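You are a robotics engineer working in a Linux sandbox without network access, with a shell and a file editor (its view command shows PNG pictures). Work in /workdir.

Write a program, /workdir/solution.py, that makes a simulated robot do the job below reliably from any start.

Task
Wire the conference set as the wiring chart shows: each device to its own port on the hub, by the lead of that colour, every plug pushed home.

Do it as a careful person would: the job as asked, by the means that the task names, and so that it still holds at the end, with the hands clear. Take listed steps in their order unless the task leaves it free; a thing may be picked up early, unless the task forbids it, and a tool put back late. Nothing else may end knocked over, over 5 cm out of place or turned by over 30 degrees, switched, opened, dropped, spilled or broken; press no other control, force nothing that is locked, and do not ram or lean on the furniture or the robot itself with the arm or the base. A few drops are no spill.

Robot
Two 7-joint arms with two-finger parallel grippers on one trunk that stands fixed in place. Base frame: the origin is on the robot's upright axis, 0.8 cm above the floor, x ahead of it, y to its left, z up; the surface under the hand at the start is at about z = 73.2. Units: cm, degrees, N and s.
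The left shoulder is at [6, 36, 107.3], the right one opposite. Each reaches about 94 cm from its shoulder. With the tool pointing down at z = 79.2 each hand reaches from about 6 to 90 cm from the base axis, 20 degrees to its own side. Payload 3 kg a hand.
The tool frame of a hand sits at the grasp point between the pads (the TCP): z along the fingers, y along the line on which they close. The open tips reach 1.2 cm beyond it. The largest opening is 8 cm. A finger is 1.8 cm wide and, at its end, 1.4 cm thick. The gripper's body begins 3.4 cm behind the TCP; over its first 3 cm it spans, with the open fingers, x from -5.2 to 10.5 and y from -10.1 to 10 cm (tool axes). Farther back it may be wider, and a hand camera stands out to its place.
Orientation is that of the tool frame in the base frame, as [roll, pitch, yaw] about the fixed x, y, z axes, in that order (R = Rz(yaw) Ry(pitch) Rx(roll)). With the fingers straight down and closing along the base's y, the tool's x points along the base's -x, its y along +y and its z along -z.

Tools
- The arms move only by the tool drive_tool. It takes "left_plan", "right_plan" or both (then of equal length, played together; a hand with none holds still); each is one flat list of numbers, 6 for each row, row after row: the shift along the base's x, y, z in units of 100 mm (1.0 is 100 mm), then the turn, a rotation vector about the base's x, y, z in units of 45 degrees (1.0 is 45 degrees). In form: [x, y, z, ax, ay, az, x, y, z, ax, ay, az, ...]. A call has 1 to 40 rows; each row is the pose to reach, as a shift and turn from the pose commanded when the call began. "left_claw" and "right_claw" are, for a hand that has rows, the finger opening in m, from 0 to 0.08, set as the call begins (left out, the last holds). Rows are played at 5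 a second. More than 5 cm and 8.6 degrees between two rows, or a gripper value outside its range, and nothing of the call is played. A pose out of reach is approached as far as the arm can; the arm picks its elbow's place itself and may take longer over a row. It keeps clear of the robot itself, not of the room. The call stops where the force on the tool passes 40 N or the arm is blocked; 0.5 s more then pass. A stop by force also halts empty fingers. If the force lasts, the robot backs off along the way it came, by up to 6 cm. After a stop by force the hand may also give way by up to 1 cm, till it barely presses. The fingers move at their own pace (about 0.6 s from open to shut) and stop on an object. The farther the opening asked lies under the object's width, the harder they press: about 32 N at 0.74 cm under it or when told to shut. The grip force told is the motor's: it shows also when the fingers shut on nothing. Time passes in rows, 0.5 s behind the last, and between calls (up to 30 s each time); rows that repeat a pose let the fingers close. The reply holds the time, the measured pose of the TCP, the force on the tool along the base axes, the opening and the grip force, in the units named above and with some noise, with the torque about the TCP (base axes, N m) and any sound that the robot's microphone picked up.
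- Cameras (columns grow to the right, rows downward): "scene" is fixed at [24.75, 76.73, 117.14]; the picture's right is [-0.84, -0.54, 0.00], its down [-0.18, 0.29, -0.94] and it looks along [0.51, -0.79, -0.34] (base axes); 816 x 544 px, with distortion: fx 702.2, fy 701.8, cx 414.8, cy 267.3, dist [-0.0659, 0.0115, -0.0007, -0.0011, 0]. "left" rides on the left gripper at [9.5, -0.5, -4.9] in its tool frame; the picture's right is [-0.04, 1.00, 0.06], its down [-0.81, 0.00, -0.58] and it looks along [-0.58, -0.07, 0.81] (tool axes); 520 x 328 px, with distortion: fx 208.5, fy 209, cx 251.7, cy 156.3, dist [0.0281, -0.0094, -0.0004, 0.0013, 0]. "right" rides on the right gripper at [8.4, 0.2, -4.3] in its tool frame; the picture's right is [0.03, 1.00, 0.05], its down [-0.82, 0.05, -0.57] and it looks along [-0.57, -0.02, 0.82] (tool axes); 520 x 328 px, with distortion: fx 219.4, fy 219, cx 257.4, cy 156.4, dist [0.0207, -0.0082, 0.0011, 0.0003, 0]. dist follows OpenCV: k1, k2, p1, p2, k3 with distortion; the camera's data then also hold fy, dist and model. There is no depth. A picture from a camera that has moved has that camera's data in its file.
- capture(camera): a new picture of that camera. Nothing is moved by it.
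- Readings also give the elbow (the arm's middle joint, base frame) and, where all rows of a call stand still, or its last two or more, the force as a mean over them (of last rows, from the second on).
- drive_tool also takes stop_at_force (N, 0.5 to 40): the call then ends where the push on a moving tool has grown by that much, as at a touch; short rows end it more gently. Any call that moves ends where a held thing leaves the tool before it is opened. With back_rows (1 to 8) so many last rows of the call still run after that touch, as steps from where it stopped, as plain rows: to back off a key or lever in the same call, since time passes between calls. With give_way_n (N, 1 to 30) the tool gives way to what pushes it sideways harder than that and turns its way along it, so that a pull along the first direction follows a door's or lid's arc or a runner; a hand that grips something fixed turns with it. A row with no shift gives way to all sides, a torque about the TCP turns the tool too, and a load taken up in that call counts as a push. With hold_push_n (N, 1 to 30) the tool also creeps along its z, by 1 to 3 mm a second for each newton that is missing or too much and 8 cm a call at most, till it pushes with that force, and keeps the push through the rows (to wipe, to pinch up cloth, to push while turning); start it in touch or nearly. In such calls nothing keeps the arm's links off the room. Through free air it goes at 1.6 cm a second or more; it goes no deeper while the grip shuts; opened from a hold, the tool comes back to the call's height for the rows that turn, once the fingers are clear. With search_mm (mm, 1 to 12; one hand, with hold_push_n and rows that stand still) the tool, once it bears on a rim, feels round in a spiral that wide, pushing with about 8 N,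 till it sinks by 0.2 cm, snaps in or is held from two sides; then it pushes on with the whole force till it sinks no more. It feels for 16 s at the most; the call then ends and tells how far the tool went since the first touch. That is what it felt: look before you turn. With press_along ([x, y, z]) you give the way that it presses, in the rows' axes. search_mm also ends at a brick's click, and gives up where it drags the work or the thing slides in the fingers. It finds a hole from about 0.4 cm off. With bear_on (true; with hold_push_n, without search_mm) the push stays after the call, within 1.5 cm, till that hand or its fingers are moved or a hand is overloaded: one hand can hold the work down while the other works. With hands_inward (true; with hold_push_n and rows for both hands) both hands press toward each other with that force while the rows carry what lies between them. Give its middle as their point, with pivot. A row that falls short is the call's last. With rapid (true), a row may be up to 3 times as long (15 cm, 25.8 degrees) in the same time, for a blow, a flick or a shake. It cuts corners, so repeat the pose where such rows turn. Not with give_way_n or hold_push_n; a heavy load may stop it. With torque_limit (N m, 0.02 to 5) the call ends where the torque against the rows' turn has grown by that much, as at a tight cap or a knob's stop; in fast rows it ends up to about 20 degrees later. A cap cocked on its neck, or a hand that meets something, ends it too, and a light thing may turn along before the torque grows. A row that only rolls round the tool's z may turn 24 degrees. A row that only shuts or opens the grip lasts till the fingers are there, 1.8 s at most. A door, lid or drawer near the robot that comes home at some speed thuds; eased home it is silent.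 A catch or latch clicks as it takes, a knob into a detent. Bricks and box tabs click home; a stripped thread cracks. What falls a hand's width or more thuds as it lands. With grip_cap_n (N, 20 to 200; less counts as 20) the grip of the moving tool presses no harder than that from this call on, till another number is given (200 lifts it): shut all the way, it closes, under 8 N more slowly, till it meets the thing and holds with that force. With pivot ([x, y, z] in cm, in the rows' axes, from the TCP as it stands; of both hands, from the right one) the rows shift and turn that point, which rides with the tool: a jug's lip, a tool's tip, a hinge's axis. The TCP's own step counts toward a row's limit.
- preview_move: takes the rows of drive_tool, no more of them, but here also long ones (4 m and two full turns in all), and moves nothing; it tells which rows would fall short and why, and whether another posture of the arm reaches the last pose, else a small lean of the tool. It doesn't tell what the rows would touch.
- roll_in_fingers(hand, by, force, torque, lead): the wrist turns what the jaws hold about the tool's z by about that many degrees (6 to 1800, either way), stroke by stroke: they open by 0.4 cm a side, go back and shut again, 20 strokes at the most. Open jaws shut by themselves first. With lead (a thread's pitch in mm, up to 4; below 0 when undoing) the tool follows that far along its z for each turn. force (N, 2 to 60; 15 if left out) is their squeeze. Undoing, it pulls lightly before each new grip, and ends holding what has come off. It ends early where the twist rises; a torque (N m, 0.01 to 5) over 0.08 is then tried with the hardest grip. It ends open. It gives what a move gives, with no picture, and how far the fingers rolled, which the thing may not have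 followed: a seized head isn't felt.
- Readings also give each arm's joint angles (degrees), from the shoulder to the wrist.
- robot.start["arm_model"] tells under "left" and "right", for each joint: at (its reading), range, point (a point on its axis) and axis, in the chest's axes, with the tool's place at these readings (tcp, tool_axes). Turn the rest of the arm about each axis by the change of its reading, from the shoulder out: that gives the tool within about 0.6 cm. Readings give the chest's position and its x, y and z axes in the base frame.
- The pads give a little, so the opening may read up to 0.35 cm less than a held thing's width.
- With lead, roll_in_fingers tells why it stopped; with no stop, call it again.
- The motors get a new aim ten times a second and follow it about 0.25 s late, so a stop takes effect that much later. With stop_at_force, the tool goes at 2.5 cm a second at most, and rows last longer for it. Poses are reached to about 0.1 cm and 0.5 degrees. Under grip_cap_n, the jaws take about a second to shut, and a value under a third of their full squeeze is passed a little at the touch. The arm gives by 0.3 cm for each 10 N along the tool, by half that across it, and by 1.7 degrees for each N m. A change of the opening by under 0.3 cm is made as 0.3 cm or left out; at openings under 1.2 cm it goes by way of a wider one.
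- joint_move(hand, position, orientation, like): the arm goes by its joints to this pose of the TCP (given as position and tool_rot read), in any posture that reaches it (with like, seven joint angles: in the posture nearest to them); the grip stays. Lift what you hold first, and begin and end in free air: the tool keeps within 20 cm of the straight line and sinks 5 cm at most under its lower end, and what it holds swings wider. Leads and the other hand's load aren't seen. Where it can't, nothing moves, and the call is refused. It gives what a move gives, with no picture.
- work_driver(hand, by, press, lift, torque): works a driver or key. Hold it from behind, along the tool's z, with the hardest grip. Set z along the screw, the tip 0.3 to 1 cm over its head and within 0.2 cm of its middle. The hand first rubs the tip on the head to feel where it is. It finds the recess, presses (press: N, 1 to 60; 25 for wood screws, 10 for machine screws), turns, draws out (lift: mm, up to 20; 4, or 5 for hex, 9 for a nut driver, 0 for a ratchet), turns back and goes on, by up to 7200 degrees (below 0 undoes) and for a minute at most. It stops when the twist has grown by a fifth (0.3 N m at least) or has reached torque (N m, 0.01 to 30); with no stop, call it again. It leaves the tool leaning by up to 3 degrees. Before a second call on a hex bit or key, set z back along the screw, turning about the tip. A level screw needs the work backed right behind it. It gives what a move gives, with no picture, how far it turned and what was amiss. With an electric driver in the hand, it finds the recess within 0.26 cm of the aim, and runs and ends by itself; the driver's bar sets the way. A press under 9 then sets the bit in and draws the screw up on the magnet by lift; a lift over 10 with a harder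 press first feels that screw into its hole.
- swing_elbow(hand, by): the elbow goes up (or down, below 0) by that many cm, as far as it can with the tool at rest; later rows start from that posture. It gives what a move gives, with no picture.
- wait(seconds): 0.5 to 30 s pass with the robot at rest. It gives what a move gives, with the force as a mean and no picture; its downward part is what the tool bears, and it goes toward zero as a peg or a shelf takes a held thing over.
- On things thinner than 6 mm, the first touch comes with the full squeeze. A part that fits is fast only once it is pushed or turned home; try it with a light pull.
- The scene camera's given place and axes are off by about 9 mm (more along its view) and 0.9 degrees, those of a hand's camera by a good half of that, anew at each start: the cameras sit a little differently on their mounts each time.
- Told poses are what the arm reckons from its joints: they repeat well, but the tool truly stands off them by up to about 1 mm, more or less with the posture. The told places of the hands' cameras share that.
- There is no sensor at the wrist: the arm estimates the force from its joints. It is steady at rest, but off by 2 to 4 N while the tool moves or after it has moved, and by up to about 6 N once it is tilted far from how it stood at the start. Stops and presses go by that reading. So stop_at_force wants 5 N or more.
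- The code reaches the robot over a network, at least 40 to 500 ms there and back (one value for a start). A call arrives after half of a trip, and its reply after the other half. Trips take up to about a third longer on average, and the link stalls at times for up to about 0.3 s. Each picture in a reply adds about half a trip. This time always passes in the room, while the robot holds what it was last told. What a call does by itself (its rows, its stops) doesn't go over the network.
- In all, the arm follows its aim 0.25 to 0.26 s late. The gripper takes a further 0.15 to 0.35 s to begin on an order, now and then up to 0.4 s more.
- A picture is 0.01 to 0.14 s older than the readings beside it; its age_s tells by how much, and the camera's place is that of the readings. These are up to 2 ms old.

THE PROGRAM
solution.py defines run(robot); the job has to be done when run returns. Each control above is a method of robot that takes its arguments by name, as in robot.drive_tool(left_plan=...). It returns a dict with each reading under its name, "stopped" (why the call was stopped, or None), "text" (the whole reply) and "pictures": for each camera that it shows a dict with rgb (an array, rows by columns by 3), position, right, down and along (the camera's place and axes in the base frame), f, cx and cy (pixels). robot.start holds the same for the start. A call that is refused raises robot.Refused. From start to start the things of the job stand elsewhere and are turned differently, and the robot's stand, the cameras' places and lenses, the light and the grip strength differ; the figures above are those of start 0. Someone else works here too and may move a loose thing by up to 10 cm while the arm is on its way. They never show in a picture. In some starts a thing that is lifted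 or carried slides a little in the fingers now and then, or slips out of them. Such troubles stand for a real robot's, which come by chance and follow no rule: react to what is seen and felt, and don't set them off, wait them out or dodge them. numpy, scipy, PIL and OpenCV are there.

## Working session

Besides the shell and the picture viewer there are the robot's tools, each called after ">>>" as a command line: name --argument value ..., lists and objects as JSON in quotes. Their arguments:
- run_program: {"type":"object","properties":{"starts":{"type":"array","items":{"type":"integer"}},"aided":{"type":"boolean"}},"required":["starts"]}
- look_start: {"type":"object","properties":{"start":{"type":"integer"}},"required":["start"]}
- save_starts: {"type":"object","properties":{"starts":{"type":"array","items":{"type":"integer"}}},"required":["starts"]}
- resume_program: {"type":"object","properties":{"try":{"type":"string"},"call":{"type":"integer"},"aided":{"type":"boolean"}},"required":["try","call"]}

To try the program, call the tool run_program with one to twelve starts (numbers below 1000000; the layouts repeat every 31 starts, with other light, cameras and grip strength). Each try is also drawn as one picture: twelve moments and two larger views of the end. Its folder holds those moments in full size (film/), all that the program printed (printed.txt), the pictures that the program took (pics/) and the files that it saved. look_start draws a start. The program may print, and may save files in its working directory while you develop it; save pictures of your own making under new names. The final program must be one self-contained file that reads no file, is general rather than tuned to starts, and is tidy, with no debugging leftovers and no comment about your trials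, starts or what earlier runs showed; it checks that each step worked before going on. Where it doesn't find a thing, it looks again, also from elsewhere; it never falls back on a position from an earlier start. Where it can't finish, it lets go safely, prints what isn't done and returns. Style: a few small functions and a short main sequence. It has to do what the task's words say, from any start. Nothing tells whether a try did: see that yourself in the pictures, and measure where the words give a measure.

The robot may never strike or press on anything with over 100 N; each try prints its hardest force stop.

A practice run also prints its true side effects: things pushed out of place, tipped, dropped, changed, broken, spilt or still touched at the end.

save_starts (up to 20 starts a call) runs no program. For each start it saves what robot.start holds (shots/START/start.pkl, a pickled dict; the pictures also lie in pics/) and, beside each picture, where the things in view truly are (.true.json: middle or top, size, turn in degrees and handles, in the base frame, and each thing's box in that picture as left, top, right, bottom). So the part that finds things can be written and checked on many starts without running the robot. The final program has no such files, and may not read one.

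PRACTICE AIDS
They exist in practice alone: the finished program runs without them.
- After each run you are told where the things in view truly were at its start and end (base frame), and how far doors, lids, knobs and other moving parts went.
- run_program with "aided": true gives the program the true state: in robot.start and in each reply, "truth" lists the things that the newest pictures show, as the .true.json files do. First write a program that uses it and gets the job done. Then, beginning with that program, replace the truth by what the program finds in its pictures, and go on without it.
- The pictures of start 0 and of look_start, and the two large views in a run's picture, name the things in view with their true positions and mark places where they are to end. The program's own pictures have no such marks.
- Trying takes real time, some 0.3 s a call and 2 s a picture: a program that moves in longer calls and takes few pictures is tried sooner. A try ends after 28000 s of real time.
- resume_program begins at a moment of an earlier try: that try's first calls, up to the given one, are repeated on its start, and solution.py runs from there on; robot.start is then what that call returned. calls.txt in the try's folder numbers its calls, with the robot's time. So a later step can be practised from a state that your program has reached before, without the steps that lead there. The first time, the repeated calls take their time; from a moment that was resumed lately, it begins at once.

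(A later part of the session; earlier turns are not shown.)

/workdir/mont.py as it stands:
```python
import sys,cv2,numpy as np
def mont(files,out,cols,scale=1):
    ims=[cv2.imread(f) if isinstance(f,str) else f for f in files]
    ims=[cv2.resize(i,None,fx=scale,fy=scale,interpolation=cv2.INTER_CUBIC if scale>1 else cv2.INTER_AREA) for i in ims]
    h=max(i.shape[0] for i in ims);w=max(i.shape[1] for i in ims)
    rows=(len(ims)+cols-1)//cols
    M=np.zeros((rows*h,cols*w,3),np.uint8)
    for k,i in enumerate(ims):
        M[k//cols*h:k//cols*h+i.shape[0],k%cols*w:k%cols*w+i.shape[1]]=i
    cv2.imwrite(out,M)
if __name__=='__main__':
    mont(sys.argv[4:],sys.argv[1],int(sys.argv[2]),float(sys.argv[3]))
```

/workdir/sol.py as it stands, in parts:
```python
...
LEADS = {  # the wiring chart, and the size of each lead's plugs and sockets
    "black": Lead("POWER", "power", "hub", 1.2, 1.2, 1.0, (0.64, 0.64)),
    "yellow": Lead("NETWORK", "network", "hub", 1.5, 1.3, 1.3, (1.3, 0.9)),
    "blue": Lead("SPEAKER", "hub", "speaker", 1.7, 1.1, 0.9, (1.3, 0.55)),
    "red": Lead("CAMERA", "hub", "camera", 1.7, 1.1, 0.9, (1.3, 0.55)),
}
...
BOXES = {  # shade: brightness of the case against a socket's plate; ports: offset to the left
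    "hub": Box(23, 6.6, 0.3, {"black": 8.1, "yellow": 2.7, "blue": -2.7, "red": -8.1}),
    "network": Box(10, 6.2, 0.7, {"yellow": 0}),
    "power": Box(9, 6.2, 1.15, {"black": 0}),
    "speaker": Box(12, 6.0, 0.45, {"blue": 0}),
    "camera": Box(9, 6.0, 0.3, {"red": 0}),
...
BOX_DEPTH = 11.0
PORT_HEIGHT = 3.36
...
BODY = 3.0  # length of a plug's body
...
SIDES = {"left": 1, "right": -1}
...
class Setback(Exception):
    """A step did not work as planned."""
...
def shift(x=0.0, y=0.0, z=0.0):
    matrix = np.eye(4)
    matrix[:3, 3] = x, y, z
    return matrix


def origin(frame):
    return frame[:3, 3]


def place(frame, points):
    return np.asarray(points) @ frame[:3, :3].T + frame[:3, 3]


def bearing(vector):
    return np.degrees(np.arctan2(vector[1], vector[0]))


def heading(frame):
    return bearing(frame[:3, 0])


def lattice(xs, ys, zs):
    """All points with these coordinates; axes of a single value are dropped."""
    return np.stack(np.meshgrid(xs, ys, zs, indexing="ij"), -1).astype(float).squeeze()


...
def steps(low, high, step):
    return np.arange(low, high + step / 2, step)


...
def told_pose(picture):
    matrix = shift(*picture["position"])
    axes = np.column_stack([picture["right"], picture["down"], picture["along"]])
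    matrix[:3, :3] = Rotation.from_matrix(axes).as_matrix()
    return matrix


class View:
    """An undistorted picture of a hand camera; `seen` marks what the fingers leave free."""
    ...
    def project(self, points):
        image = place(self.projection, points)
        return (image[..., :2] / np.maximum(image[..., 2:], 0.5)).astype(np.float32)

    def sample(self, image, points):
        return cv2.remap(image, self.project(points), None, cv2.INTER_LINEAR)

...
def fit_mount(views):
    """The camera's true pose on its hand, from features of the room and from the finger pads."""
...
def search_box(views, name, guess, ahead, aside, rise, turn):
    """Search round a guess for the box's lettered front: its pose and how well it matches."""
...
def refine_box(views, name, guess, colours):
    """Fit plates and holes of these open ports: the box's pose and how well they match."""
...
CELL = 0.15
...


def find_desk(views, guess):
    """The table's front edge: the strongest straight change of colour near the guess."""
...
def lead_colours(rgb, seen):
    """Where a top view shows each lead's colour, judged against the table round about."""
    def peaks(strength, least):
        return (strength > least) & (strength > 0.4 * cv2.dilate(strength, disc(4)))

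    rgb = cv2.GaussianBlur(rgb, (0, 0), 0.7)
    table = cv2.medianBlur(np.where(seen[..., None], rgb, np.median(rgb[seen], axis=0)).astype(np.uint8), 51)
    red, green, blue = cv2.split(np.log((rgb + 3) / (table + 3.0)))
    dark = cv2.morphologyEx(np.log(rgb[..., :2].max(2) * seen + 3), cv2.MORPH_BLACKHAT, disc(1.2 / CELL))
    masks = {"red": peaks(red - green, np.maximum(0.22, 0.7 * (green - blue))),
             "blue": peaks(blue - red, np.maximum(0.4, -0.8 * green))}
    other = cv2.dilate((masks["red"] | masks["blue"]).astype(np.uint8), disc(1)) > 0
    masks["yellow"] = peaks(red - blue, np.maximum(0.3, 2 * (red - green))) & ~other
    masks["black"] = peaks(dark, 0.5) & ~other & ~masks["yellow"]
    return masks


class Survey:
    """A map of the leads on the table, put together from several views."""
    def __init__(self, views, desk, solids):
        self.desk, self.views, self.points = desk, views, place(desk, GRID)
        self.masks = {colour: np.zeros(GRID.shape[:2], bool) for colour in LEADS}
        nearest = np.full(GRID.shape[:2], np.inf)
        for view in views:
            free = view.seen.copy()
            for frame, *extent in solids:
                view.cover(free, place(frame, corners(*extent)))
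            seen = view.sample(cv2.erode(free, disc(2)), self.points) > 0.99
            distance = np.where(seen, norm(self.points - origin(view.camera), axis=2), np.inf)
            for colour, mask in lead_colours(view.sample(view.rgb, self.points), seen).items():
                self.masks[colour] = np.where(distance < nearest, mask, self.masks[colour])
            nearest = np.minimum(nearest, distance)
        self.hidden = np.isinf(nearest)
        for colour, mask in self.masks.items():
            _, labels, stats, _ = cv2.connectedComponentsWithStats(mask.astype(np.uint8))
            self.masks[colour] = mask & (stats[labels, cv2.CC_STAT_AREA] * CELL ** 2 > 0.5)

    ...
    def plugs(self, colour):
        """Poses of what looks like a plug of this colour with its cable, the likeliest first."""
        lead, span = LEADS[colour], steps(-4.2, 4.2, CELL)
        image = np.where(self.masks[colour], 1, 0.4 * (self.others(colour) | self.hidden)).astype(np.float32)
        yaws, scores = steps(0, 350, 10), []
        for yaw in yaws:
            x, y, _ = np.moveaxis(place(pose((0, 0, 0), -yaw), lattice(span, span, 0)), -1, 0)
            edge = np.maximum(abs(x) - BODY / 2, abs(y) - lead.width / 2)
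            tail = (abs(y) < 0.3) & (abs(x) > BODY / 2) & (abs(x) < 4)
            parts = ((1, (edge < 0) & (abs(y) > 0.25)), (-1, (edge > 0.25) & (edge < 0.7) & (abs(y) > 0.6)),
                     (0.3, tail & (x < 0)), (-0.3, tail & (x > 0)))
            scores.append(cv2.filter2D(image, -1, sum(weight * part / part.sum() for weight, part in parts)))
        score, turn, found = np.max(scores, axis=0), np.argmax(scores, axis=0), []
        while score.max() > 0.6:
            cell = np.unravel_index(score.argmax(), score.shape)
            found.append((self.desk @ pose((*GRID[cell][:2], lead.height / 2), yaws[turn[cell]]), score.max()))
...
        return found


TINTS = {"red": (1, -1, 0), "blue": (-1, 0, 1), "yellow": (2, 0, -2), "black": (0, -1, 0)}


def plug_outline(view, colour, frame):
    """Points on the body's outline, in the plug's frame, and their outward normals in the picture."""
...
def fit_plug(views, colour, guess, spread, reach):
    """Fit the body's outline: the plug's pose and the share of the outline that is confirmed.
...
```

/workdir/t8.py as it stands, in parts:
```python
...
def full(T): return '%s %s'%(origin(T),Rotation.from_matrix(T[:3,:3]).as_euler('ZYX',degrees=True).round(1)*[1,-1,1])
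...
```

View /workdir/tmp/a.png

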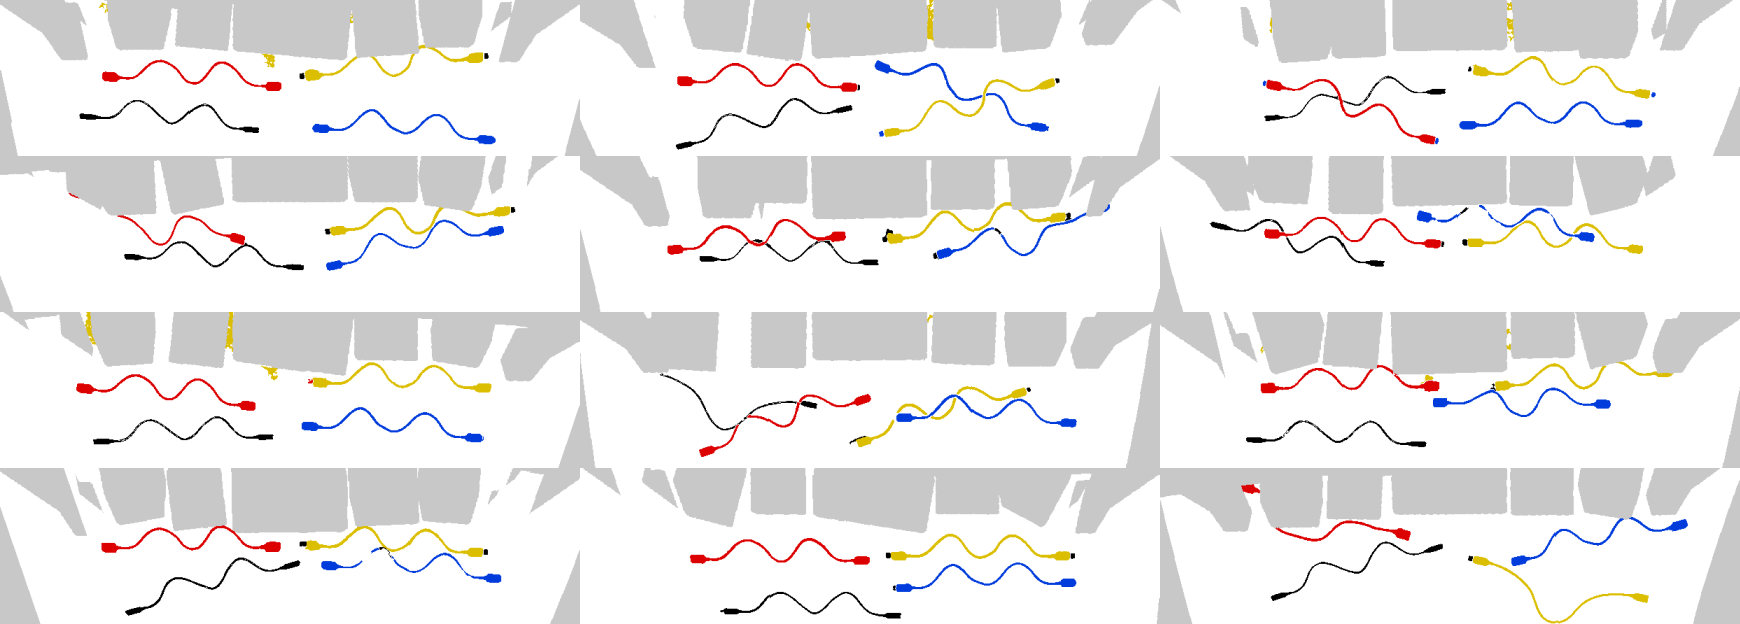

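```bash
cd /workdir && python3 - <<'E'
s=open('src/d_leads.py').read()
s=s.replace('''2 * (red - green))) & ~other''','''2 * (red - green))) & (red > -0.45) & ~other''')
a=s.index("        score, turn, found"); b=s.index("\nTINTS")
s=s[:a]+'''        score, turn, found = np.max(scores, axis=0), np.argmax(scores, axis=0), []
        while score.max() > 0.65:
            cell = np.unravel_index(score.argmax(), score.shape)
            guess = self.desk @ pose((*GRID[cell][:2], lead.height / 2), yaws[turn[cell]])
            plug, match = fit_plug([self.views[self.source[cell]]], colour, guess, ON_TABLE, 0.6)
            if score.max() + match > 1.45:
                found.append(plug)
            score[norm(GRID - GRID[cell], axis=2) < 5] = 0
        return found

'''+s[b:]
s=s.replace('''        nearest = np.full(GRID.shape[:2], np.inf)
        for view in views:
''','''        self.source, nearest = np.zeros(GRID.shape[:2], int), np.full(GRID.shape[:2], np.inf)
        for number, view in enumerate(views):
''').replace('''            nearest = np.minimum(nearest, distance)
''','''            self.source[distance < nearest] = number
            nearest = np.minimum(nearest, distance)
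''').replace('''GRID = lattice(steps(0.7, 34, CELL), steps(-62, 62, CELL), 0.45)
''','''GRID = lattice(steps(0.7, 34, CELL), steps(-62, 62, CELL), 0.45)
ON_TABLE = (1, 1, 0.05, 10, 2, 1)  # how freely a plug may lie: x, y, z, yaw, pitch, roll
IN_HAND = (0.2, 0.05, 0.3, 0.5, 8, 0.5)
''')
open('src/d_leads.py','w').write(s)
E
cat > src/e_hands.py <<'E'

# ---------------------------------------------------------------- hands

LEAN = 12.0  # of the fingers toward a plug's tip: it lengthens the reach and keeps the hand off the boxes
STIFFNESS = 65.0  # of an arm across the fingers, N/cm


class Rig:
    """The robot, its newest readings and what is known of the table."""

    def __init__(self, robot):
        self.robot, self.reply = robot, robot.start
        self.hands = [Hand(self, name) for name in SIDES]
        self.desk, self.boxes, self.plugged = shift(52, 10, 74), {}, set()

    def hand_for(self, *frames):
        """The hand that reaches all these poses more easily, if any does."""
        hand = max(self.hands, key=lambda hand: min(map(hand.spare_reach, frames)))
        return hand if min(map(hand.spare_reach, frames)) > 0 else None

    def seat(self, colour, name):
        """The pose of a plug that is home in this box."""
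        return self.boxes[name] @ shift(-BODY / 2, BOXES[name].ports[colour], PORT_HEIGHT)

    def solids(self):
        """Boxes and seated plugs, each as a frame with its extent in x, y and z."""
        found = [(self.seat(*port), (-2.6, 1.6), (-1, 1), (-0.7, 0.7)) for port in self.plugged]
        for name, frame in self.boxes.items():
            half = BOXES[name].width / 2 + 0.2
            found.append((frame, (-0.2, BOX_DEPTH), (-half, half), (0, BOXES[name].height + 0.2)))
            if name == "camera":
                found.append((frame, (3.3, 9), (-4, 4), (0, 15)))
        return found


class Hand:
    def __init__(self, rig, name):
        self.rig, self.name, self.side, self.resting = rig, name, SIDES[name], False
        self.shoulder = np.array([6, 36 * self.side, 107.3])
        self.mount = self.told_mount = inv(self.pose) @ told_pose(rig.reply["pictures"][name])

    def reading(self, key):
        return np.array(self.rig.reply[f"{self.name}_{key}"])

    @property
    def pose(self):
        roll, pitch, yaw = self.reading("tool_rot")
        return pose(self.reading("position"), yaw, -pitch, roll) @ np.diag([-1, 1, -1, 1])

    @property
    def gap(self):
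        return float(self.reading("finger_gap"))

    def coordinates(self, frame):
        """x, y, z, yaw, pitch and roll, with the yaw wound to the range of the wrist."""
        yaw, pitch, roll = Rotation.from_matrix(frame[:3, :3]).as_euler("ZYX", degrees=True)
        middle = self.easy_yaw(frame)
        return np.r_[origin(frame), middle + (yaw - middle + 180) % 360 - 180, -pitch, roll]

    def easy_yaw(self, frame):
        return bearing(origin(frame) - self.shoulder) - 45 * self.side

    def spare_reach(self, frame):
        """How far the arm is from its limits at this pose; below zero it is out of reach."""
        arm = origin(frame) + 20.7 * frame[:3, 2] - self.shoulder
        along = arm @ frame[:3, 2]
        twist = abs(self.coordinates(frame)[3] - self.easy_yaw(frame))
        return min(71.3 - np.hypot(along, np.sqrt(arm @ arm - along ** 2) - 8.8), (152 - twist) / 2)

    def look(self):
        picture = self.rig.robot.capture(camera=self.name)["pictures"][self.name]
        return View(picture, told_pose(picture) @ inv(self.told_mount), self.mount, self.gap)

    def drive(self, rows, gap=None, guard=None):
        """Play rows of shifts and turns; tells whether a force or an obstacle stopped them."""
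        orders = {f"{self.name}_plan": (np.array(rows) / (10, 10, 10, 45, 45, 45)).ravel().tolist()}
        if gap is not None:
            orders[f"{self.name}_claw"] = gap / 100
        if guard is not None:
            orders["stop_at_force"] = float(guard)
        self.rig.reply = self.rig.robot.drive_tool(**orders)
        return self.rig.reply["stopped"] is not None

    def set_gap(self, gap):
        self.drive(np.zeros((2, 6)), gap)

    def nudge(self, vector, pace, guard=None):
        """Shift the aim, whatever the hand is pressing on; `pace` is the length of a row."""
        shares = np.linspace(0, 1, int(norm(vector) / pace) + 2)[1:]
        return self.drive(np.outer(shares, np.r_[vector, 0, 0, 0]), guard=guard)

    def move(self, *frames, pace=4.0, gap=None, guard=None):
        """Go through these poses on straight lines."""
        self.resting, path = False, []
        for a, b in itertools.pairwise(map(self.coordinates, (self.pose, *frames))):
            count = int(max(norm((b - a)[:3]) / pace, norm((b - a)[3:]) / 7.5)) + 1
            path += [pose(point[:3], *point[3:]) for point in np.linspace(a, b, count + 1)[1:]]
        for first in range(0, len(path), 22):
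            start = self.pose
            rows = [np.r_[origin(frame) - origin(start),
                          Rotation.from_matrix(frame[:3, :3] @ start[:3, :3].T).as_rotvec(degrees=True)]
                    for frame in path[first:first + 22]]
            if self.drive(rows + rows[-1:], gap, guard):
                raise Setback(f"the {self.name} hand met something")
        if norm(origin(self.pose) - origin(frames[-1])) > 1.5:
            raise Setback(f"the {self.name} hand fell short")

    def aloft(self, frame):
        return shift(z=max(0, origin(self.rig.desk)[2] + 18 - origin(frame)[2])) @ frame

    def travel(self, frame, gap=None):
        """Send the other hand aside and go to this pose over the top of everything."""
        for other in self.rig.hands:
            if other is not self:
                other.rest()
        self.move(self.aloft(self.pose), self.aloft(frame), frame, gap=gap)

    def rest(self):
        if not self.resting:
            self.move(self.aloft(self.pose), shift(40, 46 * self.side, origin(self.rig.desk)[2] + 28))
            self.resting = True

E
cat > src/f_setup.py <<'E'

# ---------------------------------------------------------------- getting to know the table

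def calibrate(hand):
    """Look about from several poses and fit the camera's mount; returns the corrected views."""
    stations = [shift(0, 8 + 18 * hand.side) @ pose(point, *angles) for point, angles in (
        ((58, 8, 93), (-35, 5, 0)), ((60, 8, 93), (0, 0, -25)), ((62, 0, 93), (0, -22, 0)),
        ((60, -8, 93), (0, 0, 25)), ((58, -8, 93), (35, 5, 0)), ((60, 0, 91), (0, 28, 0)),
        ((56, 0, 85), (0, 5, 0)))]
    hand.travel(stations[0], gap=3)
    views = []
    for station in stations:
        hand.move(station)
        views.append(hand.look())
    hand.mount = fit_mount(views)
    return [View(view.picture, view.hand, hand.mount, view.gap) for view in views]


def locate_box(rig, name, along, doubt):
    """Find the box that stands about `along` to the left of the desk's middle."""
    for aside in (0, 5, -5, 10, -10):
        stations = [rig.desk @ pose((x, along + aside + y, z), 0, LEAN) for x, y, z in ((10, 2, 10), (12.5, -2, 8))]
        hand, views = rig.hand_for(*stations), []
        if hand is None:
            continue
        hand.travel(stations[0], gap=8)
        for station in stations:
            hand.move(station)
            views.append(hand.look())
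        guess = rig.desk @ shift(22, along + aside)
        guess, score = search_box(views, name, guess, (-7, 5), (-doubt, doubt), 0.5, 32)
        frame, match = refine_box(views, name, guess, [colour for colour in BOXES[name].ports
                                                       if (colour, name) not in rig.plugged])
        note("box", name, frame, score, match)
        if score > 0.5 and match > 0.88:
            rig.boxes[name] = frame
            return
    raise Setback(f"the {name} box was not found")


def locate_everything(rig):
    left, right = (calibrate(hand) for hand in rig.hands)
    desk = find_desk(left[1:4] + right[1:4], rig.desk)
    hub, _ = search_box([left[0], left[6], right[4], right[6]], "hub", desk @ shift(22), (-7, 5), (-32, 32), 2, 16)
    desk = find_desk(left[1:4] + right[1:4], desk @ shift(0, *place(inv(desk), origin(hub))[1:]))
    rig.desk = desk
    locate_box(rig, "hub", 0, 14)
    rig.desk = desk @ shift(0, *place(inv(desk), origin(rig.boxes["hub"]))[1:])
    for name, along in (("speaker", -20), ("camera", -34), ("power", 34), ("network", 20)):
        locate_box(rig, name, along, 7)
    rig.desk[2, 3] = np.median([origin(frame)[2] for frame in rig.boxes.values()])


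def survey(rig, places=((10, 33), (10, 11), (10, -11), (10, -33))):
    views = []
    for x, y in places if rig.hands[1].resting else places[::-1]:
        station = rig.desk @ pose((x, y, 22), 0, -10)
        hand = rig.hand_for(station)
        if hand:
            hand.travel(station, gap=8)
            views.append(hand.look())
    return Survey(views, rig.desk, rig.solids())


def back_hub(rig):
    """Slide the hub against the rail behind it, so that it stands firm when plugs are pushed in."""
    hub = inv(rig.desk) @ rig.boxes["hub"]
    start = rig.desk @ pose((origin(hub)[0] - 3.2, origin(hub)[1], 4.4), 0, LEAN + 3)
    hand, ahead = rig.hand_for(start), rig.desk[:3, 0]
    hand.travel(start, gap=8)
    for _ in range(2):
        load = max(0, -hand.reading("wrist_force") @ ahead)
        stopped = hand.nudge(3.3 * ahead, 0.1, guard=max(6, 32 - load))
        note("push", place(inv(rig.desk), origin(hand.pose)), hand.reading("wrist_force"), rig.reply["stopped"])
        if stopped:
            break
    pushed = place(inv(rig.desk), origin(hand.pose))
    rig.boxes["hub"] = rig.desk @ shift(pushed[0] + 1.15, pushed[1])
    hand.nudge(-2 * ahead, 1)
    locate_box(rig, "hub", pushed[1], 4)

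E
cat > src/g_plugs.py <<'E'

# ---------------------------------------------------------------- handling plugs

GRIP_HEIGHT = 1.45  # of the TCP over the table, with the fingertips just clear of it
CARRY_HEIGHT = 6.0
LANE = 10.5  # from the table's edge: here a low hand can turn without meeting a box


def grip_pose(rig, plug):
    return pose((*place(plug, (-0.2, 0, 0))[:2], origin(rig.desk)[2] + GRIP_HEIGHT), heading(plug), LEAN)


def raised(frame, by):
    return shift(z=by) @ frame


def pick_plug(rig, hand, colour, plug):
    """Take the plug by its sides and lift it; returns its pose in the hand."""
    width, grip = LEADS[colour].width, grip_pose(rig, plug)
    hand.travel(raised(grip, 6.5) @ pose((0, 0, 0), 0, -12), gap=width + 1.1)
    plug, match = fit_plug([hand.look()], colour, plug, ON_TABLE, 0.5)
    note("hover", colour, plug, match)
    if match < 0.5:
        raise Setback(f"the {colour} plug is no longer where it was")
    grip = grip_pose(rig, plug)
    hand.move(raised(grip, 4))
    hand.move(grip, pace=0.5, guard=10)
    hand.set_gap(0)
    held = inv(hand.pose) @ plug
    note("grip", hand.gap, hand.reading("wrist_force"))
    if not -0.35 < hand.gap - width < 0.1:
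        raise Setback(f"the {colour} plug was not gripped by its sides")
    hand.move(raised(grip, CARRY_HEIGHT - GRIP_HEIGHT), pace=1.5)
    return pose(origin(held) * (1, 0, 1), 0, -LEAN)


def carry(rig, hand, goal):
    """Bring what the hand holds to this pose, by way of the lane before the boxes."""
    def in_lane(frame):
        x, _, z = place(inv(rig.desk), origin(frame))
        return shift(*rig.desk[:3, :3] @ (min(0, LANE - x), 0, CARRY_HEIGHT - z)) @ frame
    hand.move(in_lane(hand.pose), in_lane(goal), goal, pace=2)


def check_hold(rig, hand, colour, held, seat):
    """See how the plug sits in the fingers now, with the bare table behind it."""
    carry(rig, hand, seat @ pose((-11, 0, CARRY_HEIGHT - PORT_HEIGHT), 0, -8))
    held, match = fit_plug([hand.look()], colour, held, IN_HAND, 0.6)
    note("held", colour, hand.pose @ held, held, match, hand.gap)
    if hand.gap < LEADS[colour].width - 0.35 or match < 0.35:
        raise Setback(f"the {colour} plug has slipped")
    return held


def sight_port(rig, hand, colour, name):
    """Measure the port from close by, looking past either side of the fingers."""
    views = []
    for aside in (3.8, -3.8):
        hand.move(rig.seat(colour, name) @ pose((-4, aside, 3), 0, LEAN), pace=2)
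        views.append(hand.look())
    guess, score = search_box(views, name, rig.boxes[name], (-1.4, 1.4), (-2, 2), 0.25, 8)
    frame, match = refine_box(views, name, guess, [colour])
    note("port", name, frame, score, match)
    if match < 0.85:
        raise Setback(f"the {colour} port of the {name} box is not where it was")
    rig.boxes[name] = frame


def push_home(rig, hand, colour, name, held):
    """Line the plug up and push until it snaps in; tells whether it did."""
    seat, tip = rig.seat(colour, name), LEADS[colour].tip
    ahead = seat[:3, 0]
    for short, pace in ((1.8, 1.5), (0.9, 0.4), (0.3, 0.2)):
        hand.move(seat @ shift(-tip - short) @ inv(held), pace=pace)
    idle, home, load = hand.reading("wrist_force"), False, 0.0
    note("aim", inv(seat) @ hand.pose @ held)
    for _ in range(18):
        stopped = hand.nudge(0.35 * ahead, 0.1, guard=max(6, 29 - load))
        load = (idle - hand.reading("wrist_force")) @ ahead
        home = "snap" in rig.reply["text"]
        note("  in", origin(inv(seat) @ hand.pose @ held), (idle - hand.reading("wrist_force")) @ seat[:3, :3], stopped, home)
        if home or load > 29 or stopped and load > 24:
            break
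    hand.nudge(-max(0.02, load - 1) / STIFFNESS * ahead, 0.2)
    depth = origin(inv(seat) @ hand.pose @ held)[0]
    rig.boxes[name] = rig.boxes[name] @ shift(max(0, depth if home else depth + tip / 2))
    if not home:
        hand.nudge(-3 * ahead, 0.3)
    return home


def let_go(hand):
    hand.set_gap(min(8, hand.gap + 1.2))
    hand.move(hand.aloft(hand.pose), pace=2)


def plug_in(rig, hand, colour, name, held):
    for _ in range(3):
        held = check_hold(rig, hand, colour, held, rig.seat(colour, name))
        sight_port(rig, hand, colour, name)
        if push_home(rig, hand, colour, name, held):
            rig.plugged.add((colour, name))
            let_go(hand)
            return
    raise Setback(f"the {colour} plug did not go into the {name} box")

E
cat > src/z_dev.py <<'E'

# ======== dev
import pickle as _pk, time as _time, traceback as _tb
np.set_printoptions(precision=2,suppress=True,linewidth=200)
DEV={'log':open('log.txt','w') if __name__!='sol' else None,'truth':{}, 'plugs':[], 'views':[], 'rig':None,'n':0,'t0':_time.time()}
def _fmt(a):
    if isinstance(a,np.ndarray) and a.shape==(4,4):
        e=Rotation.from_matrix(a[:3,:3]).as_euler('ZYX',degrees=True)*[1,-1,1]
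        return '<%.2f %.2f %.2f|%.1f %.1f %.1f>'%(*origin(a),*e)
    if isinstance(a,(float,np.floating)): return '%.2f'%a
    return str(a)
def note(*a):
    a=list(a); rig=DEV['rig']
    if a[0] in('box','port'):
        T=a[2]; a[2]=inv(rig.desk)@T
        if a[1] in DEV['truth']: a+=['ERR',inv(DEV['truth'][a[1]])@T]
    if a[0] in('hover','held'):
        T=a[2]; a[2]=inv(rig.desk)@T if a[0]=='hover' else ''
        P=[pose(t['centre'],t['yaw']+90)@shift((1-LEADS[a[1]].tip)/2) for t in DEV['plugs'] if a[1] in t['name']]
        if P: a+=['ERR',min((inv(G)@T for G in P),key=lambda E:norm(origin(E)))]
    print('%4.0f #%d'%(rig.reply['time'],len(DEV['views'])),*map(_fmt,a),file=DEV['log'],flush=True)
_look=Hand.look
def look(self):
    r=self.rig.robot.capture(camera=self.name); picture=r['pictures'][self.name]
    DEV['plugs']=[t for t in r.get('truth',[]) if 'plug' in t['name']]
    for t in r.get('truth',[]):
        for n in BOXES:
            if n in t['name'] and 'yaw' in t: DEV['truth'][n]=pose((*t['centre'][:2],t['foot_top_z'][0]),t['yaw']+90)@shift(-5.5)
    v=View(picture, told_pose(picture) @ inv(self.told_mount), self.mount, self.gap)
    DEV['views'].append((self.name,picture,v.hand,self.mount,v.gap,r.get('truth'))); return v
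Hand.look=look
_ri=Rig.__init__
def ri(self,robot): _ri(self,robot); DEV['rig']=self
Rig.__init__=ri
_dr=Hand.drive
def dr(self,rows,gap=None,guard=None,**k):
    r=_dr(self,rows,gap,guard,**k); t=self.rig.reply['text']
    h=[l for l in t.split('\n') if 'heard' in l and 'snap' not in l]
    if h or (r and guard is None) or (r and 'leave' in str(self.rig.reply['stopped'])): note('EVENT',h,self.rig.reply['stopped'],inv(self.rig.desk)@self.pose)
    return r
Hand.drive=dr
_si=Survey.__init__
def si(self,views,desk,solids):
    _si(self,views,desk,solids); DEV['n']+=1
    im=np.zeros(GRID.shape,np.uint8)
    for k,v in enumerate(views):
        rgb=v.sample(v.rgb,self.points); m=self.source==k
        im[m]=np.clip(rgb*170/np.median(rgb[m&~self.hidden].max(1)),0,255)[m][:,::-1] if (m&~self.hidden).any() else 0
    im[self.hidden]=90
    for c,m in self.masks.items(): im[m]={'red':(0,0,255),'black':(0,0,0),'yellow':(0,255,255),'blue':(255,60,0)}[c]
    cv2.imwrite('map%02d.png'%DEV['n'],im[::-1,::-1]); note('map',DEV['n'])
    DEV.setdefault('maps',[]).append((len(DEV['views']),len(views),desk.copy(),dict(DEV['rig'].boxes),set(DEV['rig'].plugged)))
Survey.__init__=si
def dev_run(f):
    def run(robot):
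        try: f(robot)
        except BaseException: print(_tb.format_exc()[-900:])
        finally:
            _pk.dump((DEV['views'],DEV.get('maps')),open('views.pkl','wb'))
    return run
if 'run' in globals(): run=dev_run(run)
E
cat > x1.py <<'E'
def _x(robot):
    rig=Rig(robot); locate_everything(rig); back_hub(rig)
    for colour,name,k in (('blue','hub',-1),('blue','speaker',0),('black','hub',0),('black','power',0)):
        sv=survey(rig); P=sorted(sv.plugs(colour),key=lambda p:origin(p)[1]); plug=P[k]
        g=grip_pose(rig,plug); hand=rig.hand_for(g,raised(grip_pose(rig,rig.seat(colour,name)),2.8))
        held=pick_plug(rig,hand,colour,plug); plug_in(rig,hand,colour,name,held)
    survey(rig)
run=dev_run(_x)
E
cat > build.sh <<'E'
#!/bin/bash
cd /workdir; cat src/[a-m]_*.py > sol.py
if [ "$1" = final ]; then grep -v '^ *note(' sol.py > solution.py; else cat sol.py src/z_dev.py $1 > solution.py; fi
python3 -m py_compile solution.py
E
./build.sh x1.py
```

```text
(no output)
```

>>> run_program --starts '[1,14]' --aided true

```text
start 1: the program ran to its end; ended at 160 s after 86 calls; force stops 0; side effects: cs blue lead a is still touched; picture: runs/008_start1/film.png
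truly, at the start (base frame, cm): yellow lead middle [77.9, -14.1, 74.0]; yellow plug middle [72.6, 2.9, 74.4], turned 13.0 degrees; yellow plug middle [80.6, -31.4, 74.4], turned -167.0 degrees; black lead middle [61.0, 32.2, 74.0]; black plug middle [58.1, 49.6, 74.3], turned 2.0 degrees; black plug middle [59.6, 14.7, 74.3], turned -178.0 degrees; red lead middle [70.3, 28.7, 74.0]; red plug middle [67.1, 46.0, 74.3], turned 4.0 degrees; red plug middle [69.4, 11.1, 74.3], turned -176.0 degrees; blue lead middle [64.8, -17.8, 74.0]; blue plug middle [61.7, -0.5, 74.3], turned 3.0 degrees; blue plug middle [63.6, -35.3, 74.3], turned -177.0 degrees; speakerphone middle [85.4, -11.1, 76.7], turned -78.0 degrees; camera stand middle [88.9, -24.4, 80.9], turned -83.0 degrees; network box middle [82.1, 27.6, 76.9], turned -88.0 degrees; power unit middle [80.2, 41.3, 76.9], turned -82.0 degrees
truly, at the end (base frame, cm): yellow lead middle [77.9, -14.1, 74.0]; yellow plug middle [72.6, 2.9, 74.4], turned 13.0 degrees; yellow plug middle [80.6, -31.4, 74.4], turned -167.0 degrees; black lead middle [61.0, 32.2, 74.0]; black plug middle [58.1, 49.6, 74.3], turned 2.0 degrees; black plug middle [59.6, 14.7, 74.3], turned -178.0 degrees; red lead middle [70.3, 28.7, 74.0]; red plug middle [67.1, 46.0, 74.3], turned 4.0 degrees; red plug middle [69.4, 11.1, 74.3], turned -176.0 degrees; blue lead middle [61.1, -10.6, 76.4]; blue plug middle [67.0, 3.8, 79.0], turned -83.0 degrees; blue plug middle [62.3, -28.3, 74.3], turned -158.0 degrees; conference hub middle [85.0, 8.7, 77.1], turned -83.0 degrees; speakerphone middle [85.4, -11.1, 76.7], turned -78.0 degrees; network box middle [82.1, 27.6, 76.9], turned -88.0 degrees; camera stand middle [88.9, -24.4, 80.9],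 turned -83.0 degrees
Traceback (most recent call last):
  File "solution.py", line 827, in run
    try: f(robot)
         ~^^^^^^^
  File "solution.py", line 838, in _x
    held=pick_plug(rig,hand,colour,plug); plug_in(rig,hand,colour,name,held)
                                          ~~~~~~~^^^^^^^^^^^^^^^^^^^^^^^^^^^
  File "solution.py", line 764, in plug_in
    held = check_hold(rig, hand, colour, held, rig.seat(colour, name))
  File "solution.py", line 716, in check_hold
    raise Setback(f"the {colour} plug has slipped")
<run_path>.Setback: the blue plug has slipped

start 14: the program ran to its end; ended at 156 s after 86 calls; force stops 0; side effects: cs blue lead a is still touched; picture: runs/008_start14/film.png
truly, at the start (base frame, cm): yellow lead middle [67.9, -32.6, 74.8]; yellow plug middle [69.9, -14.9, 75.2], turned -13.0 degrees; yellow plug middle [61.8, -49.2, 75.2], turned 167.0 degrees; black lead middle [65.8, 15.5, 74.8]; black plug middle [66.8, 33.1, 75.1], turned -10.0 degrees; black plug middle [60.8, -1.3, 75.1], turned 170.0 degrees; red lead middle [75.2, 17.1, 74.8]; red plug middle [78.5, 34.4, 75.1], turned -18.0 degrees; red plug middle [68.0, 1.1, 75.1], turned 162.0 degrees; blue lead middle [58.5, -28.6, 74.8]; blue plug middle [61.1, -11.2, 75.1], turned -15.0 degrees; blue plug middle [51.9, -44.8, 75.1], turned 165.0 degrees; power unit middle [88.4, 23.5, 77.6], turned -97.0 degrees; camera stand middle [74.1, -46.6, 81.7], turned -111.0 degrees; network box middle [85.2, 8.3, 77.6], turned -108.0 degrees; speakerphone middle [78.2, -31.2, 77.5], turned -102.0 degrees
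truly, at the end (base frame, cm): yellow lead middle [67.9, -32.6, 74.8]; yellow plug middle [69.9, -14.9, 75.2], turned -13.0 degrees; yellow plug middle [61.8, -49.2, 75.2], turned 167.0 degrees; black lead middle [65.8, 15.5, 74.8]; black plug middle [66.8, 33.1, 75.1], turned -10.0 degrees; black plug middle [60.8, -1.3, 75.1], turned 170.0 degrees; red lead middle [75.2, 17.1, 74.8]; red plug middle [78.5, 34.4, 75.1], turned -18.0 degrees; red plug middle [68.0, 1.1, 75.1], turned 162.0 degrees; blue lead middle [54.9, -22.6, 77.1]; blue plug middle [64.2, -10.4, 79.7], turned -101.0 degrees; blue plug middle [52.0, -40.1, 75.1], turned -171.0 degrees; conference hub middle [82.5, -11.5, 77.8], turned -102.0 degrees; speakerphone middle [78.2, -31.2, 77.5], turned -102.0 degrees; network box middle [85.2, 8.3, 77.6], turned -108.0 degrees; camera stand middle [74.1, -46.6, 81.7], turned -111.0 degrees
Traceback (most recent call last):
  File "solution.py", line 827, in run
    try: f(robot)
         ~^^^^^^^
  File "solution.py", line 838, in _x
    held=pick_plug(rig,hand,colour,plug); plug_in(rig,hand,colour,name,held)
                                          ~~~~~~~^^^^^^^^^^^^^^^^^^^^^^^^^^^
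  File "solution.py", line 764, in plug_in
    held = check_hold(rig, hand, colour, held, rig.seat(colour, name))
  File "solution.py", line 716, in check_hold
    raise Setback(f"the {colour} plug has slipped")
<run_path>.Setback: the blue plug has slipped
```

```bash
cd /workdir; cat runs/008_start{1,14}/log.txt
```

```text
  62 #16 box hub <22.80 0.11 0.00|-4.3 -0.0 0.0> 0.83 0.97 ERR <-0.23 0.08 0.18|0.2 -0.0 0.0>
  77 #18 box speaker <23.35 -21.00 -0.11|6.3 -0.0 0.0> 0.95 0.97 ERR <0.08 0.01 0.06|0.8 -0.0 0.0>
  83 #20 box camera <25.20 -34.14 -0.09|-0.1 -0.0 0.0> 0.92 0.98 ERR <-0.02 0.01 0.09|-0.6 -0.0 0.0>
  93 #22 box power <23.91 32.11 -0.01|1.0 -0.0 0.0> 0.89 0.94 ERR <-0.10 0.09 0.07|-0.5 -0.0 0.0>
  99 #24 box network <24.07 18.87 0.05|-4.3 -0.0 0.0> 0.96 0.98 ERR <-0.30 0.08 0.13|0.2 -0.0 0.0>
 111 #24 push [22.42 -0.23  4.25] [-12.9  -1.3  -0.2] None
 116 #24 push [23.95 -0.45  4.  ] [0.5 1.2 0.5] stopped in row 23 (left hand): the force on the tool changed by as much as was asked; the commanded pose now lies on the row's line, as far along as the tool got
 123 #26 box hub <24.90 -0.75 0.04|0.7 -0.0 0.0> 0.82 0.97 ERR <-0.19 0.07 0.21|0.2 -0.0 0.0>
 142 #30 map 1
 148 #31 hover blue <6.42 -7.13 0.48|86.8 -2.8 -0.3> 0.94 ERR <0.09 -0.01 0.06|0.3 -2.8 -0.3>
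 154 #31 grip 1.60 [1.7 0.5 1.1]
 160 #32 held blue  <-0.08 -0.00 -0.99|0.0 -12.0 0.0> 0.00 1.60 ERR <-0.03 0.08 0.01|-0.2 -20.0 -0.1>
  55 #16 box hub <22.80 -0.25 -0.08|-6.7 -0.0 0.0> 0.81 0.97 ERR <-0.03 -0.13 0.05|0.8 -0.0 0.0>
  64 #18 box speaker <24.70 -20.50 -0.00|0.6 -0.0 0.0> 0.93 0.97 ERR <-0.01 -0.03 0.04|1.1 -0.0 0.0>
  70 #20 box camera <23.91 -35.57 -0.02|-9.2 -0.0 0.0> 0.93 0.97 ERR <0.08 -0.04 0.03|0.3 -0.0 0.0>
  81 #22 box power <23.91 34.76 0.02|3.0 -0.0 0.0> 0.91 0.96 ERR <0.10 0.07 0.07|-1.5 -0.0 0.0>
  87 #24 box network <23.54 20.33 0.12|-7.8 -0.0 0.0> 0.96 0.98 ERR <-0.20 0.10 0.17|-1.3 -0.0 0.0>
 104 #24 push [22.56 -0.03  4.55] [-15.4  -1.2   4.5] None
 109 #24 push [23.83  0.17  4.02] [-0.6  0.   0. ] stopped in row 20 (right hand): the force on the tool changed by as much as was asked; the commanded pose now lies on the row's line, as far along as the tool got
 116 #26 box hub <24.98 -0.32 0.00|-0.3 -0.0 0.0> 0.83 0.97 ERR <-0.02 -0.02 0.05|0.2 -0.0 0.0>
 135 #30 map 1
 144 #31 hover blue <9.47 -4.21 0.50|85.6 -2.6 -0.9> 0.94 ERR <0.07 0.01 -0.05|-0.9 -2.6 -0.9>
 150 #31 grip 1.64 [-0.2  0.7  2.1]
 156 #32 held blue  <0.02 0.00 -0.92|0.0 -12.0 0.0> 0.00 1.64 ERR <0.03 -0.07 -0.10|-1.0 -19.7 -0.3>
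```

```bash
cd /workdir && python3 - <<'E'
s=open('src/g_plugs.py').read()
s=s.replace('''    held, match = fit_plug([hand.look()], colour, held, IN_HAND, 0.6)
''','''    view = hand.look()
    plug, match = fit_plug([view], colour, view.hand @ held, IN_HAND, 0.6)
    held = inv(view.hand) @ plug
''').replace("if home or load > 29 or stopped and load > 24:","if home or stopped or load > 29:")
open('src/g_plugs.py','w').write(s)
s=open('src/z_dev.py').read()
s=s.replace("_tb.format_exc()[-900:]","_tb.format_exc()[-400:]")
open('src/z_dev.py','w').write(s)
E
./build.sh x1.py
```

```text
(no output)
```

>>> run_program --starts '[1,14]' --aided true

```text
start 1: the program ran to its end; ended at 142 s after 78 calls; force stops 0; side effects: none; picture: runs/009_start1/film.png
truly, at the start (base frame, cm): yellow lead middle [77.9, -14.1, 74.0]; yellow plug middle [72.6, 2.9, 74.4], turned 13.0 degrees; yellow plug middle [80.6, -31.4, 74.4], turned -167.0 degrees; black lead middle [61.0, 32.2, 74.0]; black plug middle [58.1, 49.6, 74.3], turned 2.0 degrees; black plug middle [59.6, 14.7, 74.3], turned -178.0 degrees; red lead middle [70.3, 28.7, 74.0]; red plug middle [67.1, 46.0, 74.3], turned 4.0 degrees; red plug middle [69.4, 11.1, 74.3], turned -176.0 degrees; blue lead middle [64.8, -17.8, 74.0]; blue plug middle [61.7, -0.5, 74.3], turned 3.0 degrees; blue plug middle [63.6, -35.3, 74.3], turned -177.0 degrees; speakerphone middle [85.4, -11.1, 76.7], turned -78.0 degrees; camera stand middle [88.9, -24.4, 80.9], turned -83.0 degrees; network box middle [82.1, 27.6, 76.9], turned -88.0 degrees; power unit middle [80.2, 41.3, 76.9], turned -82.0 degrees
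truly, at the end (base frame, cm): yellow lead middle [77.9, -14.1, 74.0]; yellow plug middle [72.6, 2.9, 74.4], turned 13.0 degrees; yellow plug middle [80.6, -31.4, 74.4], turned -167.0 degrees; black lead middle [61.0, 32.2, 74.0]; black plug middle [58.1, 49.6, 74.3], turned 2.0 degrees; black plug middle [59.6, 14.7, 74.3], turned -178.0 degrees; red lead middle [70.3, 28.7, 74.0]; red plug middle [67.1, 46.0, 74.3], turned 4.0 degrees; red plug middle [69.4, 11.1, 74.3], turned -176.0 degrees; blue lead middle [64.8, -17.8, 74.0]; blue plug middle [61.7, -0.5, 74.3], turned 3.0 degrees; blue plug middle [63.6, -35.3, 74.3], turned -177.0 degrees; camera stand middle [88.9, -24.4, 80.9], turned -83.0 degrees; speakerphone middle [85.4, -11.1, 76.7], turned -78.0 degrees; conference hub middle [85.0, 8.7, 77.1], turned -83.0 degrees
all last):
  File "solution.py", line 829, in run
    try: f(robot)
         ~^^^^^^^
  File "solution.py", line 840, in _x
    held=pick_plug(rig,hand,colour,plug); plug_in(rig,hand,colour,name,held)
  File "solution.py", line 685, in pick_plug
    hand.travel(raised(grip, 6.5) @ pose((0, 0, 0), 0, -12), gap=width + 1.1)
    ^^^^^^^^^^^
AttributeError: 'NoneType' object has no attribute 'travel'

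start 14: the program ran to its end; ended at 156 s after 89 calls; force stops 0; side effects: cs blue lead a is still touched; picture: runs/009_start14/film.png
truly, at the start (base frame, cm): yellow lead middle [67.9, -32.6, 74.8]; yellow plug middle [69.9, -14.9, 75.2], turned -13.0 degrees; yellow plug middle [61.8, -49.2, 75.2], turned 167.0 degrees; black lead middle [65.8, 15.5, 74.8]; black plug middle [66.8, 33.1, 75.1], turned -10.0 degrees; black plug middle [60.8, -1.3, 75.1], turned 170.0 degrees; red lead middle [75.2, 17.1, 74.8]; red plug middle [78.5, 34.4, 75.1], turned -18.0 degrees; red plug middle [68.0, 1.1, 75.1], turned 162.0 degrees; blue lead middle [58.5, -28.6, 74.8]; blue plug middle [61.1, -11.2, 75.1], turned -15.0 degrees; blue plug middle [51.9, -44.8, 75.1], turned 165.0 degrees; power unit middle [88.4, 23.5, 77.6], turned -97.0 degrees; camera stand middle [74.1, -46.6, 81.7], turned -111.0 degrees; network box middle [85.2, 8.3, 77.6], turned -108.0 degrees; speakerphone middle [78.2, -31.2, 77.5], turned -102.0 degrees
truly, at the end (base frame, cm): yellow lead middle [67.9, -32.6, 74.8]; yellow plug middle [69.9, -14.9, 75.2], turned -13.0 degrees; yellow plug middle [61.8, -49.2, 75.2], turned 167.0 degrees; black lead middle [65.8, 15.5, 74.8]; black plug middle [66.8, 33.1, 75.1], turned -10.0 degrees; black plug middle [60.8, -1.3, 75.1], turned 170.0 degrees; red lead middle [75.2, 17.1, 74.8]; red plug middle [78.5, 34.4, 75.1], turned -18.0 degrees; red plug middle [68.0, 1.1, 75.1], turned 162.0 degrees; blue lead middle [55.5, -20.3, 76.3]; blue plug middle [68.3, -14.4, 80.1], turned -107.0 degrees; blue plug middle [52.6, -35.3, 75.1], turned -165.0 degrees; conference hub middle [80.6, -11.4, 77.8], turned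 -107.0 degrees; speakerphone middle [78.2, -31.2, 77.5], turned -102.0 degrees; network box middle [85.2, 8.3, 77.6], turned -108.0 degrees; camera stand middle [74.1, -46.6, 81.7], turned -111.0 degrees
,held)
                                          ~~~~~~~^^^^^^^^^^^^^^^^^^^^^^^^^^^
  File "solution.py", line 767, in plug_in
    sight_port(rig, hand, colour, name)
    ~~~~~~~~~~^^^^^^^^^^^^^^^^^^^^^^^^^
  File "solution.py", line 732, in sight_port
    raise Setback(f"the {colour} port of the {name} box is not where it was")
<run_path>.Setback: the blue port of the hub box is not where it was
```

```bash
cd /workdir; tail -qn +9 runs/009_start{1,14}/log.txt
```

```text
 141 #30 map 1
 138 #31 hover blue <9.48 -4.24 0.49|85.9 -2.8 -0.1> 0.94 ERR <0.05 -0.01 -0.05|-0.6 -2.8 -0.1>
 144 #31 grip 1.60 [-0.3 -2.   1.4]
 150 #32 held blue  <0.15 -0.03 -1.08|0.1 -12.8 -0.1> 0.90 1.64 ERR <0.23 -0.00 -0.21|-0.5 -20.7 -0.1>
 155 #34 port hub <23.15 -0.13 -0.02|-5.4 -0.0 0.0> 0.67 0.00 ERR <0.01 -0.02 0.05|0.1 -0.0 0.0>
```

```bash
cd /workdir && head -qn 9 runs/009_start{1,14}/log.txt | cut -c1-200 | grep -v "box [spcn]"; cat > rv.py <<'E'
from sol import *
import pickle,sys,glob
from mont import mont
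np.set_printoptions(precision=2,suppress=True,linewidth=200)
def load(run):
    V,M=pickle.load(open(f'/workdir/runs/{run}/views.pkl','rb')); out=[]
    for name,pic,hand,mount,gap,truth in V:
        v=View(pic,hand,mount,gap); v.name=name; v.truth=truth; v.mount=mount; out.append(v)
    return [None]+out,M
def show(v,k=None):
    return np.clip(v.rgb*(k or 150/np.percentile(v.rgb.max(2),70)),0,255).astype(np.uint8)[::-1,::-1,::-1]
def full(T): return '%s %s'%(origin(T),Rotation.from_matrix(T[:3,:3]).as_euler('ZYX',degrees=True).round(1)*[1,-1,1])
def overlay(view,c,T,half=55,k=3):
    im=np.clip(view.rgb*1.6,0,255).astype(np.uint8)[...,::-1]; p=view.project(origin(T)).round().astype(int)
    im=cv2.resize(cv2.getRectSubPix(im.copy(),(2*half+1,)*2,tuple(map(float,p))),None,fx=k,fy=k,interpolation=cv2.INTER_CUBIC)
    for q in view.project(place(T,plug_outline(view,c,T)[0])): cv2.circle(im,tuple(((q-p+half+.5)*k).astype(int)),1,(0,255,0),-1)
    return im[::-1,::-1]
if __name__=='__main__':
    V,M=load(sys.argv[1]); ks=[int(k) for k in sys.argv[2:]]
    mont([show(V[k]) for k in ks],'tmp/a.png',min(3,len(ks)))
E
python3 rv.py 009_start14 32 33 34
```

```text
  62 #16 box hub <22.95 0.11 0.15|-4.3 -0.0 0.0> 0.84 0.98 ERR <-0.03 -0.01 0.07|0.2 -0.0 0.0>
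 110 #24 push [22.61 -0.15  4.28] [-14.3  -1.3  -1.1] None
 115 #24 push [23.93 -0.24  4.1 ] [-1.2  0.1  0.5] stopped in row 20 (left hand): the force on the tool changed by as much as was asked; the commanded pose now lies on the row's line, as far along as 
 122 #26 box hub <25.09 -0.72 0.02|0.4 -0.0 0.0> 0.84 0.98 ERR <0.04 -0.01 0.07|-0.1 -0.0 0.0>
 141 #30 map 1
  55 #16 box hub <22.85 -0.24 0.04|-6.8 -0.0 0.0> 0.81 0.96 ERR <0.01 -0.12 0.04|0.7 -0.0 0.0>
 103 #24 push [21.48 -0.04  4.36] [ 0.5 -1.   1.1] stopped in row 25 (right hand): the force on the tool changed by as much as was asked; the commanded pose now lies on the row's line, as far along as
 110 #26 box hub <23.15 -0.13 -0.02|-5.4 -0.0 0.0> 0.81 0.97 ERR <0.01 -0.02 0.05|0.1 -0.0 0.0>
 129 #30 map 1
 138 #31 hover blue <9.48 -4.24 0.49|85.9 -2.8 -0.1> 0.94 ERR <0.05 -0.01 -0.05|-0.6 -2.8 -0.1>
```

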